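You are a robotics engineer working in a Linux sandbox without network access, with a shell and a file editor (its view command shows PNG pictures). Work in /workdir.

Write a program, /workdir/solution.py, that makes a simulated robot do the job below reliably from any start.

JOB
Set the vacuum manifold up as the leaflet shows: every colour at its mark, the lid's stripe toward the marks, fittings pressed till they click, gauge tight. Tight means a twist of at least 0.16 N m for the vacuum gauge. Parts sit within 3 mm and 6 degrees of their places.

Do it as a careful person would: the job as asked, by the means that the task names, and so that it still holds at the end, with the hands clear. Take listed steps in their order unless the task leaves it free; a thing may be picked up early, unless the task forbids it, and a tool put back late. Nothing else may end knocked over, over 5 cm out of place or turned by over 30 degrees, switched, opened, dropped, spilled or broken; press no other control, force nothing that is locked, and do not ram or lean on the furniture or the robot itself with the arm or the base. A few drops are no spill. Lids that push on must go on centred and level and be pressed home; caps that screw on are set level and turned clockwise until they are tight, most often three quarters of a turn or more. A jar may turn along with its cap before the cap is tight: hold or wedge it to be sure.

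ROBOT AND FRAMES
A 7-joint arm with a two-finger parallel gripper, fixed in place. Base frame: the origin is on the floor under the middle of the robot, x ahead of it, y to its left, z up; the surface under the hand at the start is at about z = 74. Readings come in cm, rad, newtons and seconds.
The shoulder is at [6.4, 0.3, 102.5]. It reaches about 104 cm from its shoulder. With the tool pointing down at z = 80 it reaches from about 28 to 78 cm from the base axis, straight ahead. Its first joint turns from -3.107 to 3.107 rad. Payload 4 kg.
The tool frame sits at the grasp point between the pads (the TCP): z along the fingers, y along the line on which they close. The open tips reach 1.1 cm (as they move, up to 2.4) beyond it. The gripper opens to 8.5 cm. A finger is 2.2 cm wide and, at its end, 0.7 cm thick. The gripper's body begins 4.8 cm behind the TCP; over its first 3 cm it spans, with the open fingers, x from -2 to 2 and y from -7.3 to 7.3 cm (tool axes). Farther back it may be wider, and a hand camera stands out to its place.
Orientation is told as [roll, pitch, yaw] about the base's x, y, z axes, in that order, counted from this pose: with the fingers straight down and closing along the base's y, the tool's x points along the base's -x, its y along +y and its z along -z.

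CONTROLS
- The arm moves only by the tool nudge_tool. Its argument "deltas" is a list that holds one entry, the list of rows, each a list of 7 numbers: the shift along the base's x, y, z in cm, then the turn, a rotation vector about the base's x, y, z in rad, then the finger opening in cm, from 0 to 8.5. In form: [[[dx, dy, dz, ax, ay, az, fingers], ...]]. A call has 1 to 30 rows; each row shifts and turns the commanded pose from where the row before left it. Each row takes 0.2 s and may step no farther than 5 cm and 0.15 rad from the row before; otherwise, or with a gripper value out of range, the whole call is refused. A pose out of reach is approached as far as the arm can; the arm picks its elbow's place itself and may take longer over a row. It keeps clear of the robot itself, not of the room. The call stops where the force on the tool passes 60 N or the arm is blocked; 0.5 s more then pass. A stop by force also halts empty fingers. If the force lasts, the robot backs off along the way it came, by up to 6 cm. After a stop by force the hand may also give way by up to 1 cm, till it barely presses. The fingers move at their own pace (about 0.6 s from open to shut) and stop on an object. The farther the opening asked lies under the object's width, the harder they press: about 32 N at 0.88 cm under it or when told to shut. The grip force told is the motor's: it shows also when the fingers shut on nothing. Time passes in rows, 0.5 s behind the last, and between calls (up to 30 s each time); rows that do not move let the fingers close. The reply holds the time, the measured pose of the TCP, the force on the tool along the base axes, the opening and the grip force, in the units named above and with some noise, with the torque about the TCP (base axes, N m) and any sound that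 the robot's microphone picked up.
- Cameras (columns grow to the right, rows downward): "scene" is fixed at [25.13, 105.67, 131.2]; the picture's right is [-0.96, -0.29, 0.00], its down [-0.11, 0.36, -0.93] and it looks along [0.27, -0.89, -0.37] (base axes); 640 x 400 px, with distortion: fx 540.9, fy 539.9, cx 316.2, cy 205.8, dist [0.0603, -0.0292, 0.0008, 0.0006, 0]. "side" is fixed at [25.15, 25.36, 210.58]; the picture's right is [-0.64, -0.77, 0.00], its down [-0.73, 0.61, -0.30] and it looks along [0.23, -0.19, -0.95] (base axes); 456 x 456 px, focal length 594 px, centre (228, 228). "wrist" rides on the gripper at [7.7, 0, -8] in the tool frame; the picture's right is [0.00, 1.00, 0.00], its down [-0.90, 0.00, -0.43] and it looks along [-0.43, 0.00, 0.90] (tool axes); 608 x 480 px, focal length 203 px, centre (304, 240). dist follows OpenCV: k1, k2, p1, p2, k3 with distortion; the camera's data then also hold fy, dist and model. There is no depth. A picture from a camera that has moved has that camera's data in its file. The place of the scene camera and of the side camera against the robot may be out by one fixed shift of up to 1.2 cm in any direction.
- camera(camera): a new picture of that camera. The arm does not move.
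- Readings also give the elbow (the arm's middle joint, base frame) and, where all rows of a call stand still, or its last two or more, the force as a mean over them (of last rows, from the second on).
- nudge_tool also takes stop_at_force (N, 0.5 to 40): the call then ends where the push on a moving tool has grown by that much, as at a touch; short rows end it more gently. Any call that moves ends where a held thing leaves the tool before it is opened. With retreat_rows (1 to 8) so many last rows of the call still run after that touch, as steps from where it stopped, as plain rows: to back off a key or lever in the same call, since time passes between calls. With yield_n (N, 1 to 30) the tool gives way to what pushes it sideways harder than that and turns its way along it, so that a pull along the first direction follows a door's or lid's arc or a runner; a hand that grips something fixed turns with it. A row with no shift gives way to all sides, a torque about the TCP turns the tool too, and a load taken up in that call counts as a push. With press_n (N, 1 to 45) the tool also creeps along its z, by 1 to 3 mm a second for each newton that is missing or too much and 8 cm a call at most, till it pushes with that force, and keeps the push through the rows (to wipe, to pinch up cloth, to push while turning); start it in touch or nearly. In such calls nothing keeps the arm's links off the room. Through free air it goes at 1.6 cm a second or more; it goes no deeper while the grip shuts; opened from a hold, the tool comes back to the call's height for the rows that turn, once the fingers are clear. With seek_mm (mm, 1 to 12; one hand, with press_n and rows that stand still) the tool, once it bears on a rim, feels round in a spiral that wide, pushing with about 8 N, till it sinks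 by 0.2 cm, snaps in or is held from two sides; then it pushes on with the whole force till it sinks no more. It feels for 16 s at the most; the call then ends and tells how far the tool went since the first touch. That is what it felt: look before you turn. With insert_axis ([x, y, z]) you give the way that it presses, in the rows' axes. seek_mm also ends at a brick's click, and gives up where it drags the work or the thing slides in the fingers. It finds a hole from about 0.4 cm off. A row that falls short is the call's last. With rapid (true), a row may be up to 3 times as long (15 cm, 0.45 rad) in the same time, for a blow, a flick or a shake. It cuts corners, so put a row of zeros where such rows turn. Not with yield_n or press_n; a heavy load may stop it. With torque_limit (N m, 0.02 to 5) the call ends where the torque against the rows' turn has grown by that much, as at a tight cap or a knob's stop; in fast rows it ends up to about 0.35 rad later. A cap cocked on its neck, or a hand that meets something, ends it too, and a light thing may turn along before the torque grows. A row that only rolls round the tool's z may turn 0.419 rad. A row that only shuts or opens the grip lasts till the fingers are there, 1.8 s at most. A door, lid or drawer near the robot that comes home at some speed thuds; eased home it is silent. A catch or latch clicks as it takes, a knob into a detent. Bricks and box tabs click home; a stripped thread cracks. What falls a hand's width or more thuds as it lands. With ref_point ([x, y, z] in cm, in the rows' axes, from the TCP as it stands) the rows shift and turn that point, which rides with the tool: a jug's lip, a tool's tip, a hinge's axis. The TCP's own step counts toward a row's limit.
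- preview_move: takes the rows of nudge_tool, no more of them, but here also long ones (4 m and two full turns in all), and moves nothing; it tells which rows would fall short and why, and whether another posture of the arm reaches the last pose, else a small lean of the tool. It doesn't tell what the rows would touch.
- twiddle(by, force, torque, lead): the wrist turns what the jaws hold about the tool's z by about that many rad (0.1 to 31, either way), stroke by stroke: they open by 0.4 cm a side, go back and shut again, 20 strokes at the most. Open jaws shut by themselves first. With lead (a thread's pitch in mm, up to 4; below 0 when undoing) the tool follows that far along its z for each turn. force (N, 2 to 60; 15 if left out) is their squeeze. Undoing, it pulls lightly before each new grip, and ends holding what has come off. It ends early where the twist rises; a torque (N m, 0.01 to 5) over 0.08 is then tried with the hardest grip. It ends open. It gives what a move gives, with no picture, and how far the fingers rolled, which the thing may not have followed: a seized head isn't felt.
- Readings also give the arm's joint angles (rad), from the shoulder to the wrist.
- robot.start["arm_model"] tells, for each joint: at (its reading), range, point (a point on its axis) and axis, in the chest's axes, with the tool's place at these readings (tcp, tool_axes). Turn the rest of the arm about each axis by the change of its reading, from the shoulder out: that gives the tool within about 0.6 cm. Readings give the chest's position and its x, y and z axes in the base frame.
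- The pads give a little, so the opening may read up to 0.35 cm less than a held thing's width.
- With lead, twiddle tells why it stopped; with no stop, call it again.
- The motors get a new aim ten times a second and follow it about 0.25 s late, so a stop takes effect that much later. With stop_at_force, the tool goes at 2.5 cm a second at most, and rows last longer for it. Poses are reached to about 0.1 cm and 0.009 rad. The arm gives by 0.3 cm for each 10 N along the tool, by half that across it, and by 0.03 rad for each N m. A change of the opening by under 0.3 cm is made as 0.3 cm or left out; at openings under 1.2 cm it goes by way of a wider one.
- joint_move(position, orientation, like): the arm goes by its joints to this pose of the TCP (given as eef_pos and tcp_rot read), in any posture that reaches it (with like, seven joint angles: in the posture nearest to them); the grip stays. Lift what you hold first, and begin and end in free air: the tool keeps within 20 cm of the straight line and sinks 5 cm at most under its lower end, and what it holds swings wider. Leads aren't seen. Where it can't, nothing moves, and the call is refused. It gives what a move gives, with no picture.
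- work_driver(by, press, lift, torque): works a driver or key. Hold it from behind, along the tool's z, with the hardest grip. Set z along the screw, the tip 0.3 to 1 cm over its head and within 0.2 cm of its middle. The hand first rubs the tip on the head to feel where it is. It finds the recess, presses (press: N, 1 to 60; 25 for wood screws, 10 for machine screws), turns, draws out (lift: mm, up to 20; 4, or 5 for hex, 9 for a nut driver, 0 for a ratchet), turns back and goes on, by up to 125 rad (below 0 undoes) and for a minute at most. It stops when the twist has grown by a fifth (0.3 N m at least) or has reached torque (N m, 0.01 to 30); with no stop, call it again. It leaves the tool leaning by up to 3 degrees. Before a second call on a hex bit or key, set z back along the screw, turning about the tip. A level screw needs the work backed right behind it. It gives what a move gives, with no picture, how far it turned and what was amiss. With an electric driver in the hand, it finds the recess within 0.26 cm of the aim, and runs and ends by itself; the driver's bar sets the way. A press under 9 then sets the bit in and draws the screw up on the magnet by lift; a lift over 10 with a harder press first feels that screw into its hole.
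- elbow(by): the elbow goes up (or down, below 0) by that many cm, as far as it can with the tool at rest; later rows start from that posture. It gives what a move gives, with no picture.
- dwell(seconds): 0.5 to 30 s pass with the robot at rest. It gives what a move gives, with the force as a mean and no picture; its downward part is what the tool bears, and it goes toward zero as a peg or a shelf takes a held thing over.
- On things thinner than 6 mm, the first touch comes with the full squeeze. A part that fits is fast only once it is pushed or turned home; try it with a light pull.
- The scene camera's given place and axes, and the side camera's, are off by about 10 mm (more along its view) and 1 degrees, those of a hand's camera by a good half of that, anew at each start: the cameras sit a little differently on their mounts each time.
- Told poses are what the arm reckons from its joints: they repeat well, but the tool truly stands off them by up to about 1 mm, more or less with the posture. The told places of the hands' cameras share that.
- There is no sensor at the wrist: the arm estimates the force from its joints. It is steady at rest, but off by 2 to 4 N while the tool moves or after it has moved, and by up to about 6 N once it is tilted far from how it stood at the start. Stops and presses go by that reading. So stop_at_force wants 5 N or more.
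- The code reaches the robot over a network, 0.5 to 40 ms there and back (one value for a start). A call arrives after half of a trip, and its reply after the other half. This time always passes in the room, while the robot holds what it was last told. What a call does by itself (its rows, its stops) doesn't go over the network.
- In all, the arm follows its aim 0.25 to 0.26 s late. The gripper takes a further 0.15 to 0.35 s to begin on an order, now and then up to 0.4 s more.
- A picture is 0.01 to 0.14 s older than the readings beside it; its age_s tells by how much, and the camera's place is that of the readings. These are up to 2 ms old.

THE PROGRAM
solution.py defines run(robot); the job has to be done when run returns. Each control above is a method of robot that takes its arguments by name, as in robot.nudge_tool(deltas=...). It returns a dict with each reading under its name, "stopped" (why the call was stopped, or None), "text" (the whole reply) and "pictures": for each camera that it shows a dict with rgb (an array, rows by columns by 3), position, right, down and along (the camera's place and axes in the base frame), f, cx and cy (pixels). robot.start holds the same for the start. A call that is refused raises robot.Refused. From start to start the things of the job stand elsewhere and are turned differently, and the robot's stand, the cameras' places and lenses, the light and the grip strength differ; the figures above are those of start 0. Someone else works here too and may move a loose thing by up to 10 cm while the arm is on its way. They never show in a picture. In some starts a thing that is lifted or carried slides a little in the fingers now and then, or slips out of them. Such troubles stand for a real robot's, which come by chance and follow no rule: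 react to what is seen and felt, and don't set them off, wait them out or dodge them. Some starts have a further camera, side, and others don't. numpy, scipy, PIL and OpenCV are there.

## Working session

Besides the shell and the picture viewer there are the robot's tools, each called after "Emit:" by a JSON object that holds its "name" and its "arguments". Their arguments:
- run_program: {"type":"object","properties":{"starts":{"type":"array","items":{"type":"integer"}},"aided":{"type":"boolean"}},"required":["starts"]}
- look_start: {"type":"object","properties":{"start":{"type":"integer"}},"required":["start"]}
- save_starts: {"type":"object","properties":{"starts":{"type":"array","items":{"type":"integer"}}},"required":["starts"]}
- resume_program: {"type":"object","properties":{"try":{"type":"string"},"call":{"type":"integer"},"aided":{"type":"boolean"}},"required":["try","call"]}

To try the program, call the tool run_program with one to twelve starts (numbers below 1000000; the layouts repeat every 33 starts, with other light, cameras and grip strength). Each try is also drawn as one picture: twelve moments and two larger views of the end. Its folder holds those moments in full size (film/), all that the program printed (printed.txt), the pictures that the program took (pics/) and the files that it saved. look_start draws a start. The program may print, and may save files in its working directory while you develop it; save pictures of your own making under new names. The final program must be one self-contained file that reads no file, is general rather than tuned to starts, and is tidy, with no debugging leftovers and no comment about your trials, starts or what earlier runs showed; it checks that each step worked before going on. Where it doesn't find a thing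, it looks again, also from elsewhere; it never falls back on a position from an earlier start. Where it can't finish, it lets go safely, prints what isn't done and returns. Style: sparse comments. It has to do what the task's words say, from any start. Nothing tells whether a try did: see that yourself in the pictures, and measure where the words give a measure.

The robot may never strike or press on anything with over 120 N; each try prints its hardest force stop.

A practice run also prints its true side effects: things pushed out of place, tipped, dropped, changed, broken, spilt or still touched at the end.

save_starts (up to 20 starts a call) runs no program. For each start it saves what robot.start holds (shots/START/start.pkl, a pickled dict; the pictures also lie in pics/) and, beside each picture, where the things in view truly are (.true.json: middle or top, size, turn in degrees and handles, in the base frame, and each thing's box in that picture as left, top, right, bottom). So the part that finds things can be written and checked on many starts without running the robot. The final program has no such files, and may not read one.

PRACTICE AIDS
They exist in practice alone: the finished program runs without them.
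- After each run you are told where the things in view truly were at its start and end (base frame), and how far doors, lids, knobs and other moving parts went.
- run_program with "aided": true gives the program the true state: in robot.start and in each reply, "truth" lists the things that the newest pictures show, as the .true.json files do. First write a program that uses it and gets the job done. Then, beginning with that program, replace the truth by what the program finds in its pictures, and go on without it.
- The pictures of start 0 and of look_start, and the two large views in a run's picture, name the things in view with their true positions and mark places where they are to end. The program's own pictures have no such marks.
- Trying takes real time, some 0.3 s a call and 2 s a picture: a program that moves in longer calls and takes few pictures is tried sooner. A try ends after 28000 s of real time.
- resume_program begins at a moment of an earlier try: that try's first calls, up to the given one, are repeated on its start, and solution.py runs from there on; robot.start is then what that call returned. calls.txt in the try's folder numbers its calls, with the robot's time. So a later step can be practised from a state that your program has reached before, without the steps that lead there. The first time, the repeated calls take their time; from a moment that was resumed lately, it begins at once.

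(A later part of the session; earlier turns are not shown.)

```bash
cd /workdir; cat src/c_vision.py
```

```text
# ---------------------------------------------------------------- pictures and model fitting

TABLE_RGB = np.array([0.62, 0.68, 0.66], np.float32)
HUES = {"red": (5, 13), "orange": (24, 11), "brass": (40, 16), "yellow": (51, 15), "green": (128, 24), "blue": (217, 17), "purple": (282, 30)}
MOUNT = Pose((7.7, 0, -8), Rotation.from_matrix([[0, -0.9029, -0.4299], [1, 0, 0], [0, -0.4299, 0.9029]]).as_matrix())


def ramp(x, lo, hi):
    return np.clip((x - lo) / (hi - lo), 0, 1)


class Lens:
    """What is learnt about the wrist camera: where it sits on the tool, and the table's colour in it."""

    def __init__(self):
        self.mount, self.table, self.gain = MOUNT, None, 1.0

    def learn_colour(self, view, raw):
        x, y = np.meshgrid(np.arange(45.0, 85), np.arange(-50.0, 60))
        uv, depth = view.project(np.c_[x.ravel(), y.ravel(), np.full(x.size, TABLE)])
        c = look_up(raw, uv[(depth > 0) & view.open_at(uv)])
        c = c[c.mean(1) > 0.4 * np.percentile(c.mean(1), 90)]
        c = c[c[:, 2] / c[:, 0] > np.median(c[:, 2] / c[:, 0])]
        chroma = c / c[:, 1:2]
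        centre = np.median(chroma, 0)
        for _ in range(5):
            centre = np.median(chroma[np.abs(chroma - centre).max(1) < 0.04], 0)
        self.table = centre.astype(np.float32)

    def balance(self, raw):
        rgb = raw * (TABLE_RGB / TABLE_RGB[1] / self.table)
        c = cv2.resize(rgb, None, fx=0.25, fy=0.25, interpolation=cv2.INTER_AREA).reshape(-1, 3)
        c = c[c[:, 1] > 0.3]
        table = np.abs(c / c[:, 1:2] - TABLE_RGB / TABLE_RGB[1]).max(1) < 0.03
        if table.sum() > 300:
            self.gain = float(TABLE_RGB[1] / np.median(c[table, 1]))
        return rgb * self.gain


def look_up(image, uv):
    grid = np.asarray(uv, np.float32).reshape(-1, 2)
    n = len(grid)
    grid = grid[None] if 0 < n < 30000 else np.concatenate([grid, np.zeros((1024 - n % 1024, 2), np.float32)]).reshape(-1, 1024, 2)
    out = cv2.remap(image, grid, None, cv2.INTER_LINEAR, borderMode=cv2.BORDER_REPLICATE)
    return out.reshape(-1, *image.shape[2:])[:n].reshape(np.shape(uv)[:-1] + image.shape[2:])


class View:
    def __init__(self, picture, opening, lens):
        told = Pose(picture["position"], Rotation.from_matrix(np.c_[picture["right"], picture["down"], picture["along"]]).as_matrix())
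        self.tool, self.lens, self.opening = told * MOUNT.inv(), lens, opening
        self.f, self.centre = picture["f"], np.array([picture["cx"], picture["cy"]]) - 0.5
        self.rgb, self.maps, self.placed = np.asarray(picture["rgb"], np.float32) / 255, {}, (None, None, None)
        self.draw_gripper()
        if lens.table is None:
            lens.learn_colour(self, self.rgb)
        self.rgb = cv2.GaussianBlur(lens.balance(self.rgb), (0, 0), 0.6)

    @property
    def eye(self):
        if self.placed[:2] != (self.tool, self.lens.mount):
            self.placed = self.tool, self.lens.mount, self.tool * self.lens.mount
        return self.placed[2]

    def project(self, points, eye=None):
        eye = eye or self.eye
        q = (np.asarray(points, float) - eye.p) @ eye.R
        return q[..., :2] / np.maximum(q[..., 2:], 0.2) * self.f + self.centre, q[..., 2]

    def rays(self, uv):
        uv = np.asarray(uv, float)
        return np.concatenate([(uv - self.centre) / self.f, np.ones(uv.shape[:-1] + (1,))], -1) @ self.eye.R.T

    def on_plane(self, uv, z):
        ray, o = self.rays(uv), self.eye.p
        return o + ray * (z - o[2]) / np.minimum(ray[..., 2:], -0.02)

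    def draw_gripper(self):
        mask = np.ones(self.rgb.shape[:2], np.uint8)
        for solid in finger_solids(self.opening):
            uv = self.project(self.tool(solid))[0]
            cv2.fillConvexPoly(mask, cv2.convexHull(np.clip(uv, -3000, 3000).astype(np.int32)), 0)
        mask = cv2.erode(mask, np.ones((5, 5), np.uint8))
        mask[:3], mask[-3:], mask[:, :3], mask[:, -3:] = 0, 0, 0, 0
        self.free = mask

    def open_at(self, uv):
        return look_up(self.free, uv) > 0

    def sees(self, points, blockers=()):
        uv, depth = self.project(points)
        ok = (depth > 1) & self.open_at(uv)
        for box in blockers:
            ok &= ~box.hides(points, self.eye.p)
        return ok

    def match(self, kind, uv):
        return look_up(self.share(kind), uv) * np.float32(1 / 255)

    def share(self, kind):
        """How well each pixel matches a kind of surface, from 0 to 255."""
        if kind not in self.maps:
            h, s, v = cv2.split(cv2.cvtColor(self.rgb, cv2.COLOR_RGB2HSV))
            if kind in HUES:
                hue, width = HUES[kind]
                off = np.abs((h - hue + 180) % 360 - 180)
                floor = {"yellow": 0.33, "orange": 0.33, "brass": 0.42, "purple": 0.12}.get(kind, 0.24)
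                m = ramp(off, width + 5, width - 3) * ramp(s, floor, floor + 0.2) * ramp(v, 0.08, 0.16)
            elif kind == "pale":
                warm = ramp((self.rgb[..., 0] - self.rgb[..., 2]) / (v + 0.05), -0.01, 0.05)
                m = np.maximum(warm * ramp(v, 0.46, 0.6), ramp(v, 0.73, 0.79)) * ramp(s, 0.42, 0.3)
            elif kind == "table":
                off = np.abs(self.rgb / (self.rgb[..., 1:2] + 0.01) - TABLE_RGB / TABLE_RGB[1]).max(2)
                m = ramp(off, 0.11, 0.06) * ramp(v, 0.3, 0.4) * ramp(v, 0.86, 0.8)
            elif kind == "grey":
                m = ramp(v, 0.24, 0.3) * ramp(v, 0.6, 0.53) * ramp(s, 0.18, 0.12) * (1 - self.share("table") / 255)
            elif kind == "dark":
                m = ramp(v, 0.34, 0.22) * ramp(s * v, 0.14, 0.08)
            else:
                m = np.ones_like(v)
            self.maps[kind] = (m * 255).astype(np.uint8)
        return self.maps[kind]


class Shape:
    """A convex piece of a model: a solid, or a patch on one that shows from the side its normal points to."""

    def __init__(self, points, kind, normal=None, on=None, weight=1.0):
        self.points, self.kind, self.normal, self.on, self.weight = np.array(points, float), kind, normal, on, weight
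        self.centre = self.points.mean(0)


def drum(kind, z0, z1, r0, r1=None, x=0.0, **more):
    return Shape(np.r_[ring(r0, z0, x), ring(r1 or r0, z1, x)], kind, **more)


def outline(model, pose, view, spacing=2.0, blockers=()):
    """Points on the visible edges of a model, with their picture normals and the shape each belongs to."""
    eye = view.eye
    local = pose.inv()(eye.p)
    drawn = []
    for k, shape in enumerate(model):
        if shape.normal is not None and unit(local - shape.centre) @ shape.normal < 0.12:
            continue
        uv, depth = view.project(pose(shape.points), eye)
        if depth.min() < 1:
            continue
        order = cv2.convexHull(uv.astype(np.float32), returnPoints=False).ravel()
        if len(order) < 3:
            continue
        a = uv[order]
        side = np.roll(a, -1, 0) - a
        length = np.linalg.norm(side, axis=1) + 1e-9
        normal = np.c_[side[:, 1], -side[:, 0]] / length[:, None]
        base = shape if shape.on is None else model[shape.on]
        far = np.linalg.norm(base.centre - local) - (shape.on is not None) * 1e-3 * (k + 1)
        drawn.append((far, k, order, a, normal, length, depth[order]))
    out = []
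    for far, k, order, a, normal, length, depth in drawn:
        shape = model[k]
        if shape.weight == 0:
            continue
        ends = np.cumsum(length)
        n = int(np.clip(ends[-1] / spacing, 8, 140))
        s = (np.arange(n) + 0.5) * ends[-1] / n
        i = np.searchsorted(ends, s)
        j = (i + 1) % len(a)
        t = 1 - (ends[i] - s) / length[i]
        uv = a[i] + (a[j] - a[i]) * t[:, None]
        t = (t * depth[i] / (t * depth[i] + (1 - t) * depth[j]))[:, None]
        points = shape.points[order[i]] * (1 - t) + shape.points[order[j]] * t
        keep = np.ones(n, bool)
        for far2, k2, _, a2, normal2, _, _ in drawn:
            if k2 != k and (far2 < far or model[k2].kind == shape.kind):
                if model[k2].on == k or shape.on == k2:
                    continue
                reach = ((uv + 0.5 * normal[i]) @ normal2.T - (a2 * normal2).sum(1)).max(1)
                keep &= reach > (1.0 if far2 < far else 0.0)
        out.append((points[keep], uv[keep], normal[i][keep], np.full(keep.sum(), k)))
    if not out:
        return np.zeros((0, 3)), np.zeros((0, 2)), np.zeros((0, 2)), np.zeros(0, int)
    out = [np.concatenate(column) for column in zip(*out)]
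    keep = view.sees(pose(out[0]), blockers)
    return tuple(column[keep] for column in out)


def find_edges(model, view, uv, normal, owner, reach):
    """For each outline point, the offset along its normal to the best edge, and that edge's strength."""
    steps = np.arange(-reach - 2, reach + 2.01, 0.5)
    line = uv[:, None] + steps[None, :, None] * normal[:, None]
    rgb = look_up(view.rgb, line)
    slope = rgb[:, 2:] - rgb[:, :-2]
    size = np.linalg.norm(slope, axis=2) / (0.25 + (rgb[:, 2:] + rgb[:, :-2]).mean(2) / 2)
    size = size[:, 3:-3]
    rise = (rgb[:, 8:] - rgb[:, :-8]).mean(2)
    match = np.ones_like(size)
    kinds = np.array([shape.kind for shape in model])[owner]
    for kind in set(kinds):
        rows = kinds == kind
        if kind in ("darker", "lighter"):
            match[rows] = rise[rows] * (1 if kind == "darker" else -1) > 0
        elif kind != "any":
            share = view.match(kind, line[rows])
            inner, outer = share[:, :-8], share[:, 8:]
            match[rows] = inner * (1 - outer * (1.0 if kind in HUES else 0.6))
            if kind == "dark":
                match[rows] *= rise[rows] > 0
            elif kind == "pale":
                match[rows] = 0.35 + 0.65 * match[rows]
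    steps = steps[4:-4]
    peak = np.zeros(size.shape, bool)
    peak[:, 1:-1] = (size[:, 1:-1] >= size[:, :-2]) & (size[:, 1:-1] > size[:, 2:])
    strength = np.tanh(size / 0.12) * match * peak
    best = np.argmax((strength + 0.1 * size * (strength > 0.2)) * np.exp(-0.5 * (steps / reach) ** 2), 1).clip(1, len(steps) - 2)
    rows = np.arange(len(uv))
    a, b, c = size[rows, best - 1], size[rows, best], size[rows, best + 1]
    return steps[best] + 0.5 * np.clip(0.5 * (a - c) / np.minimum(a - 2 * b + c, -1e-6), -1, 1), strength[rows, best]


class Fit:
    """A model's pose, the share of its outline that lies on picture edges, and how much outline was seen."""

    def __init__(self, pose, score, count, spread=None):
        self.pose, self.score, self.count, self.spread = pose, score, count, spread


def fit(model, place, sigma, views, reaches=(4, 3, 2, 1.5), blockers=(), start=None, spacing=2.0):
    """Fits the parameters x of place(x) -> Pose, each held near 0 by its sigma, to the edges in the views."""
    sigma = np.array(sigma, float)
    x = np.zeros(len(sigma)) if start is None else np.array(start, float)
    weights = np.array([shape.weight for shape in model])
    for reach in reaches:
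        pose = place(x)
        shifted = [place(x + d * 1e-4) for d in np.eye(len(x))]
        J, offset, strength, weight = [], [], [], []
        for view in views:
            points, uv, normal, owner = outline(model, pose, view, spacing, blockers)
            if not len(uv):
                continue
            o, s = find_edges(model, view, uv, normal, owner, reach)
            eye = view.eye
            base = view.project(pose(points), eye)[0]
            J.append(np.stack([((view.project(q(points), eye)[0] - base) * normal).sum(1) * 1e4 for q in shifted], 1))
            offset.append(o), strength.append(s), weight.append(weights[owner])
        if not J:
            return Fit(pose, 0.0, 0)
        J, offset, strength, weight = (np.concatenate(c) for c in (J, offset, strength, weight))
        step = np.zeros(len(x))
        for scale in (reach, reach / 2, reach / 3):
            w = weight * strength / (1 + ((offset - J @ step) / scale) ** 2) ** 2 * 0.5
            H = J.T @ (J * w[:, None]) + np.diag(sigma ** -2)
            step = np.linalg.solve(H, J.T @ (w * offset) - x / sigma ** 2)
        x = x + step
    near = np.exp(-0.5 * ((offset - J @ step) / 0.8) ** 2)
    result = Fit(place(x), float((weight * strength * near).sum() / weight.sum()), len(offset), np.sqrt(np.diag(np.linalg.inv(H))))
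    result.x = x
    return result


def fit_flat(model, pose, views, shift=1.0, rise=0.01, spin=0.1, **more):
    return fit(model, pose.moved, [shift, shift, rise, 1e-4, 1e-4, spin], views, **more)


def fit_free(model, pose, views, pivot, shift=0.6, tilt=0.3, spin=0.3, **more):
    """Fits all six freedoms, in the model's own axes and about its point `pivot`."""
    before, after = pose * Pose(pivot), Pose(-np.asarray(pivot, float))
    return fit(model, lambda x: before * Pose(x[:3], turn(x[3:])) * after, [shift] * 3 + [tilt, tilt, spin], views, **more)
```

```bash
cd /workdir; cat src/d_models.py
```

```text
# ---------------------------------------------------------------- the things (cm; round parts: origin at the tip, z to the top)

ORDER = ["red", "yellow", "green", "dark", "blue", "purple"]
COLOURS = [c for c in ORDER if c != "dark"]
PLACES = (np.arange(6) - 2.5) * 3.3
MARK_Y, MARK_Z, RIM_Z, GAUGE_PORT = -4.5, 0.82, 10.2, np.array([16.0, 0.0, 7.1])
LIP, LID_TOP, PORT_TOP = 0.6, 1.87, 2.67
TANK_FLOOR, RACK_TOP, TAB_TOP, TRAY_TOP = 1.35, 2.6, 7.88, 1.05
SIGHT_ANGLES = np.linspace(0, PI, 37)


def patch(x, y, z, half_x, half_y, kind, **more):
    return Shape(corners((x - half_x, y - half_y, z), (x + half_x, y + half_y, z)), kind, normal=Z, **more)


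def hole(radius, x, y, z, on):
    return Shape(ring(radius, z, x, y), "darker", normal=Z, on=on)


def grid(x0, x1, y0, y1):
    return np.array([(x, y) for x in np.arange(x0, x1 + 0.01, 0.5) for y in np.arange(y0, y1 + 0.01, 0.5)])


def border(x0, x1, y0, y1):
    return np.r_[grid(x0, x0, y0, y1), grid(x1, x1, y0, y1), grid(x0, x1, y0, y0), grid(x0, x1, y1, y1)]


def samples(colour, *drums, ends=()):
    """Points on and beside drums (kind, z0, z1, radius), x toward the eye, with the surface that is wanted (+) or not wanted (-) there.
    Each has a weight for every angle between the axis and the eye."""
    rows = [(kind, sign, point, face) for kind, sign, radius, z, face in ends for point in ring(radius, z, n=6)]
    for kind, z0, z1, r in drums:
        for z in np.linspace(z0 + 0.2, z1 - 0.2, 3 if r > 0.3 else 1):
            own = 1.0 if kind == colour else 0.6
            for side in (-1, 1) if kind != "any" else ():
                rows += [(kind, own, (0.8 * r, side * 0.6 * r, z), 0), (kind, -own * 0.7, (0, side * (r + 0.3), z), 0)]
            rows += [(colour, -1.0, (r, 0, z), 0)] * (kind != colour)
    rows += [(colour, -1.0, (0, 0, z), 0) for z in (drums[0][1] - 0.5, drums[-1][2] + 0.5)]
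    kinds, signs, points, faces = (np.array(column) for column in zip(*rows))
    sin, cos = np.sin(SIGHT_ANGLES), np.cos(SIGHT_ANGLES)
    weights = np.c_[np.hypot(sin, 0.1), ramp(cos, 0.1, 0.5), ramp(-cos, 0.1, 0.5)][:, faces] * np.abs(signs)
    x, y, z = np.moveaxis(points + np.arange(0.15, 8, 0.1)[:, None, None, None] * np.c_[sin, 0 * sin, cos][:, None], -1, 0)
    for _, z0, z1, r in drums:
        weights *= ~((z > z0) & (z < z1) & (np.hypot(x, y) < 0.97 * r)).any(0)
    return [(kind, signs[kinds == kind] > 0, points[kinds == kind], weights[:, kinds == kind]) for kind in np.unique(kinds)]


MARKS = [patch(x, MARK_Y, MARK_Z, 1.04, 0.74, c) for x, c in zip(PLACES, ORDER)]
BAR_HOLES = (np.arange(5) - 2) * 4.2
BARS = [(0.0, 1.2, 2.27), (8.0, 1.55, 4.45), (16.0, 1.55, 3.95)]
HOLDERS = [(-8.5, 6.0, 1.27, 2.25, 0.27), (-8.2, -3.0, 2.06, 2.46, 0.5)]


class Grip:
    """A way to take a thing: the tool's pose in the thing's frame, the width between the pads, how deep they reach, and a cost."""

    def __init__(self, end, along, closing, width, contact, cost):
        self.pose = Pose(end - finger_tip(width) * along, np.c_[np.cross(closing, along), closing, along])
        self.width, self.contact, self.cost = width, contact, cost


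def round_grips(thing, lows, high, frame=Pose()):
    """Grips whose pads touch a round thing's sides from the height `low` upward."""
    up = (thing.pose * frame).R[2]
    standing = abs(up[2]) > 0.9
    rolls = [(a, 0) for a in range(0, 360, 15)] if standing else [(np.degrees(heading(up)) + a, abs(a) / 30) for a in (0, -15, 15, -30, 30)]
    grips = []
    for (roll, roll_cost), slant, (rank, low) in product(rolls, deg([0.01, 8, 16, 25, 35, 45, 53, 60, 68, 78, 89]), enumerate(lows)):
        out, sin, cos = level(deg(roll)), np.sin(slant), np.cos(slant)
        along, across = -cos * Z - sin * out, sin * Z - cos * out
        if along @ up > -0.35:
            continue
        best = max(0.8, (1.1 + min(high - low, 1.5) / 2 * sin) * cos)
        for depth in [best] + [d for d in (thing.radius - 0.13, thing.radius - 0.26) if d < best and not standing]:
            corner = low + min(depth * sin / cos, (2.2 - depth * cos) / sin)
            touch = min(corner + depth * cos / sin, high) - low
            cost = roll_cost + 0.15 * rank + 2 * max(0, 0.5 - depth) + max(0, 1 - touch) + slant + 0.5 * max(0, 0.6 + along @ up)
            for side in (1, -1) if touch > 0.72 else ():
                end = corner * Z - depth * out - 1.1 * across
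                closing = frame.R @ np.cross(along, across) * side
                grips.append(Grip(frame(end), frame.R @ along, closing, thing.width, touch if standing else depth, cost + 0.5 * sin * (side < 0)))
    ledges = thing.ledges()

    def clear(grip):
        x, y, z = grip.pose.inv()(ledges).T
        return not np.any((abs(x) < 1.12) & (abs(y) > grip.width / 2 + 0.05) & (z < finger_tip(grip.width) + 0.02))

    return [grip for grip in grips if clear(grip)]


def lengthwise_grips(thing):
    up = thing.pose.R[2]
    grips = []
    for roll, offset, depth, side in product((0, -20, 20, -40, 40), (0, -0.4, 0.4, -0.7, 0.7), (0.15, 0.3), (1, -1)) if abs(up[2]) < 0.7 else ():
        along = -level(heading(up) + deg(roll))
        end = thing.length / 2 * Z + min(thing.radius - depth, 0.8) * along + offset * np.cross(Z, along)
        grips.append(Grip(end, along, Z * side, thing.length, 0.8, 1.2 + abs(roll) / 60 + abs(offset) + depth))
    return grips


def flat_grips(normal, width, top, points, own=()):
    """Grips on two flat faces, with the pads' ends a little below the points."""
    grips = []
    for point, lean, side in product(points, deg(np.arange(-63, 64, 7)), (1, -1)):
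        along = turn(normal * lean) @ -Z
        end = np.array(point) + along * (1.1 - 1.1 * abs(np.sin(lean))) / np.cos(lean)
        grips.append(Grip(end, along, normal * side, width, top - point[2] + 1.1, abs(lean) + 0.15 * abs(point[0]) + 0.2 * (point[2] - points[0][2])))
    return [grip for grip in grips if not own or Obstacles(own, -99).hand_gap(grip.pose, width + 1) > 0.3]


class Thing:
    """Something on the table: its picture model, its solid body, and how it can rest."""

    length, radius, pivot, keys = 0.0, 0.0, (0, 0, 0), ()
    colour, spin, least, sure, pitches, facing = None, 1e-4, 0.33, 0.2, (90, 0, -20, 20), 180

    def __init__(self, name):
        self.name, self.pose, self.merit, self.fast, self.done, self.parent = name, None, 0.0, False, False, None

    def rides_on(self, other):
        return self is other or self.parent is not None and self.parent.rides_on(other)

    def solids(self, pose):
        return [Rod(pose, 0, 0.8, 0.2), Rod(pose, 0.8, self.length, self.radius)]

    def opaque(self, pose):
        return self.solids(pose)

    def hull(self):
        return np.concatenate([skin(shape.points, 1.0) for shape in self.model if shape.normal is None])

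    def ledges(self):
        """Points that stand out from the grip zone and must stay out from between the pads."""
        return np.zeros((0, 3))

    def grips(self):
        """Ways to take a round thing across its axis, with the hand toward its top."""
        return round_grips(self, self.lows, self.high)

    def spare_grips(self):
        """Further ways to take it, good enough to lay it elsewhere."""
        lows = [self.length - self.high + 0.2] + list(np.arange(self.length - self.high + 1, self.length - 2.5, 1.2))
        over = Pose((0, 0, self.length), DOWN)
        return round_grips(self, lows, self.length - 0.9, over) + lengthwise_grips(self) + self.grips()

    @property
    def centre(self):
        return self.pose(self.pivot)

    @property
    def upright(self):
        return self.pose.R[2, 2] > 0.93


class Stopcock(Thing):
    length, radius, pivot, spin = 3.2, 0.61, (0, 0, 1.55), 0.3
    width, lows, high = 1.15, (2.32,), 3.2
    least, pitches = 0.45, (90, -90, 0, -30, 30, 62)
    slots = [(BARS[0][0], y, 1.5) for y in BAR_HOLES]

    def __init__(self, colour):
        super().__init__(colour + " stopcock")
        self.colour, self.keys = colour, [(colour, self.pivot)]
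        self.model = [drum("pale", 0, 0.8, 0.2), drum(colour, 0.8, 2.25, 0.61), drum("pale", 2.25, 3.2, 0.575),
                      Shape(corners((0.5, -0.1, 0.92), (1.17, 0.1, 2.25)), colour), hole(0.23, 0, 0, 3.2, on=2)]
        self.samples = samples(colour, ("pale", 0.2, 0.8, 0.2), (colour, 0.8, 2.25, 0.6), ("pale", 2.25, 3.2, 0.57),
                               ends=[("pale", 0.25, 0.42, 3.2, 1), ("pale", -0.15, 0.03, 3.2, 1)])

    def solids(self, pose):
        return super().solids(pose) + [Box(pose, (0, -0.1, 0.9), (1.2, 0.1, 2.25))]

    def ledges(self):
        return lattice([0.8, 1.17], [0], [0.95, 1.4, 1.85, 2.25]).reshape(-1, 3)


class Column(Thing):
    length, radius, pivot, least = 7.0, 0.76, (0, 0, 4.5), 0.42
    width, lows, high = 1.5, (3.4, 4.2, 2.6, 4.9, 1.8), 6.8
    slots = [(BARS[1][0], y, 1.4) for y in BAR_HOLES]

    def __init__(self, colour):
        super().__init__(colour + " column")
        self.colour, self.keys = colour, [(colour, (0, 0, 5.6))]
        self.model = [drum("pale", 0, 0.8, 0.2), drum("pale", 0.8, 1.28, 0.32, 0.73), drum("pale", 1.28, 4.32, 0.74),
                      drum(colour, 4.32, 6.47, 0.75), drum(colour, 6.8, 7.0, 0.92)]
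        self.samples = samples(colour, ("pale", 0.2, 0.8, 0.2), ("pale", 1.2, 4.3, 0.74), (colour, 4.3, 6.9, 0.75),
                               ends=[(colour, 0.5, 0.8, 7.0, 1)])

    def solids(self, pose):
        return super().solids(pose) + [Rod(pose, 6.75, 7.0, 0.93)]

    def ledges(self):
        return ring(0.92, 6.8)


class Tube(Thing):
    length, radius, pivot, least = 7.6, 0.78, (0, 0, 5.5), 0.28
    width, lows, high = 1.56, (5.7, 6.45, 4.7), 7.6
    slots = [(BARS[2][0], y, 1.4) for y in BAR_HOLES]

    def __init__(self, colour):
        super().__init__(colour + " tube")
        self.colour, self.keys = colour, [(colour, (0, 0, 6.2))]
        self.model = [drum("any", 0.3, 5.08, 0.77, weight=0.3), drum(colour, 5.08, 7.37, 0.78), drum("any", 7.37, 7.6, 0.77, weight=0.5)]
        self.samples = samples(colour, ("any", 2.5, 4.7, 0.77), (colour, 5.08, 7.37, 0.78))

    def solids(self, pose):
        return [Rod(pose, 0, self.length, self.radius)]


class Plug(Thing):
    length, radius, pivot, colour, least = 2.4, 0.6, (0, 0, 1.6), "dark", 0.45
    width, lows, high = 1.2, (1.35, 1.6), 2.4
    slots = [(*HOLDERS[0][:2], 1.45)]
    keys, pitches, samples = [("dark", pivot)], Stopcock.pitches, samples("dark", ("dark", 0.2, 0.8, 0.2), ("dark", 0.8, 2.4, 0.6))
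    model = [drum("dark", 0, 0.8, 0.2), drum("dark", 0.8, 2.4, 0.6)]


class Gauge(Thing):
    length, radius, pivot, least = 3.9, 2.05, (0, 0, 2.85), 0.42
    width, lows, high = 4.15, (2.0, 2.6), 3.9
    slots = [(*HOLDERS[1][:2], 1.3)]
    keys, pitches = [("pale", (0, 0, 3.9)), ("brass", (0, 0, 0.9)), ("dark", pivot)], (90, -90, -65, -40, 0, 42)
    model = [drum("dark", 1.8, 3.9, 2.02), Shape(ring(1.84, 3.9), "lighter", normal=Z, on=0), drum("brass", 0, 1.8, 0.39, 0.5, weight=0.7)]
    samples = samples("dark", ("dark", 1.8, 3.9, 2.02), ends=[("pale", 2, 1.3, 3.9, 1), ("pale", -1.5, 2.2, 3.8, 1), ("dark", 1, 1.5, 1.8, 2), ("brass", 1, 0.2, 0.3, 2)])

    def solids(self, pose):
        return [Rod(pose, 0, 1.8, 0.45), Rod(pose, 1.8, self.length, self.radius)]


class Rack(Thing):
    pivot, spin, least = (0, 0, 1.5), 0.2, 0.25
    model = [Shape(corners((-10.48, -2.22, 0), (10.48, 2.22, RACK_TOP)), "dark", weight=0.5),
             Shape(corners((-0.27, -1.16, RACK_TOP), (0.27, 1.16, TAB_TOP)), "darker", on=0, weight=0.5)] + [hole(0.87, x, 0, RACK_TOP, on=0) for x in PLACES]
    probes = [("dark", 3.3, 0.5, grid(-10, 10, -1.5, 1.5)), ("dark", 3.3, 0.7, np.c_[PLACES, np.zeros(6)]), ("dark", 3.3, -1, border(-12.5, 12.5, -4.5, 4.5)),
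              ("pale", 3.3, -1, grid(-10, 10, -1.5, 1.5)), ("table", 3.3, -1, grid(-10, 10, -1.5, 1.5))]
    floor = 0.7

    def solids(self, pose):
        return [Box(pose, (-10.52, -2.25, 0), (10.52, 2.25, RACK_TOP)), Box(pose, (-0.3, -1.16, 0), (0.3, 1.16, TAB_TOP))]

    def grips(self):
        return flat_grips(X, 0.65, TAB_TOP, [(0, 0, TAB_TOP - depth) for depth in (1.5, 0.55)])

    def spare_grips(self):
        return self.grips() + flat_grips(Y, 4.5, RACK_TOP, [(x, 0, 1.55) for x in (-8, -5.5, -3, 3, 5.5, 8)], self.solids(Pose())[1:])


class Lid(Thing):
    pivot, spin, least, sure = (0, 0, LID_TOP), 0.1, 0.5, 0.33
    model = [patch(0, 0, LID_TOP, 11.1, 2.88, "pale"), patch(0, -2.195, LID_TOP, 9.88, 0.275, "orange", on=0)] + [hole(0.22, x, 0, PORT_TOP, on=0) for x in PLACES]
    probes = [("orange", 2.9, 2, grid(-9.5, 9.5, -2.2, -2.2)), ("pale", 2.9, 1, grid(-10.5, 10.5, -1, 2)), ("pale", 2.9, -1, border(-12.5, 12.5, -4.5, 4.5))]
    floor = TRAY_TOP

    def hull(self):
        return skin(corners((-11.2, -2.9, 0), (11.2, 2.9, PORT_TOP)), 1.0)

    def solids(self, pose):
        return [Box(pose, (-11.2, -2.9, 0), (11.2, 2.9, LID_TOP))] + [Rod(pose * Pose((x, 0, 0)), 0, PORT_TOP, 0.6) for x in PLACES]

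    def grips(self):
        return flat_grips(Y, 5.8, LID_TOP, [(x, 0, 1.85) for x in (0, -2.5, 2.5, -5, 5)])

    spare_grips = grips


class PartsTray(Thing):
    model = [Shape(corners((-4.95, -11.5, 0), (20, 11.5, 1.0)), "darker")] + [patch(x, 0, z, w, 10.56, "lighter", on=0) for x, w, z in BARS]
    model += [hole(r, x, y, z, on=0) for (x, w, z), r in zip(BARS, (0.23, 0.8)) for y in BAR_HOLES]
    probes = [("pale", z, 0.7, grid(x - 1, x + 1, -10, 10)) for x, w, z in BARS]
    probes += [("grey", 1, 0.4, grid(x - 1, x + 1, -10, 10)) for x in (-3, 4, 12)] + [("table", 0.5, 1, border(-6.5, 21.5, -13, 13))]
    floor = 0.0

    def solids(self, pose):
        return [Box(pose, (-5, -11.5, 0), (20, 11.5, TRAY_TOP - GIVE))] + self.opaque(pose)

    def opaque(self, pose):
        return [Box(pose, (x - w, -10.6, 0), (x + w, 10.6, z)) for x, w, z in BARS]


class LidTray(Thing):
    model = [Shape(corners((-13.52, -12.52, 0), (13.52, 12.52, 1.0)), "darker")]
    model += [s for x, y, w, z, r in HOLDERS for s in (patch(x, y, z, w, w, "lighter", on=0), hole(r, x, y, z, on=0))]
    probes = [("grey", 1, 1, border(-12.5, 12.5, -11.5, 11.5)), ("table", 0.5, 1, border(-15, 15, -14, 14)),
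              ("table", 0.5, -3, grid(-13, 13, -12, 12))]
    probes += [("pale", z, 0.2, grid(x - w + 0.3, x + w - 0.3, y - w + 0.3, y + w - 0.3)) for x, y, w, z, r in HOLDERS]
    floor = 0.0

    def solids(self, pose):
        return [Box(pose, (-13.55, -12.55, 0), (13.55, 12.55, TRAY_TOP - GIVE))] + self.opaque(pose)

    def opaque(self, pose):
        return [Box(pose, (x - w, y - w, 0), (x + w, y + w, z)) for x, y, w, z, r in HOLDERS]


class Leaflet(Thing):
    model, floor, facing = None, 0.0, 45
    probes = [("pale", 0.5, 1, grid(0.5, 8, -20, 20)), ("table", 0, 1, grid(-3, -0.5, -22, 22)), ("table", 0, -1, grid(0.5, 8, -20, 20)),
              ("table", 0, 0.3, np.r_[grid(0, 1.5, -25, -22), grid(0, 1.5, 22, 25)])]

    def solids(self, pose):
        return [Box(pose * Pose(R=turn(Y * deg(22))), (-0.5, -23, -1), (14, 23, 32))]


class Tank(Thing):
    model = [patch(3.185, -0.325, 0.8, 15.385, 5.385, "lighter", weight=0.2), patch(16.0, 0, 5.9, 1.95, 1.95, "dark"), hole(0.44, *GAUGE_PORT, on=1)]
    model += [Shape(mark.points, mark.kind, Z, on=0) for mark in MARKS]

    def solids(self, pose):
        walls = [Box(pose, (-11.2, s * 2.4, 0), (11.2, s * 2.9, RIM_Z)) for s in (-1, 1)]
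        walls += [Box(pose, (s * 10.7, -2.9, 0), (s * 11.2, 2.9, RIM_Z)) for s in (-1, 1)]
        return walls + self.opaque(pose) + [Box(pose, (11.2, -2, 0), (18, 5, 5.9))]

    def opaque(self, pose):
        return [Box(pose, (14, -2, 0), (18, 2, 5.9)), Box(pose, (15.1, -0.9, 0), (16.9, 0.9, 7.1)), Box(pose, (-12.5, -5.9, 0), (18.6, 5.2, MARK_Z))]
```

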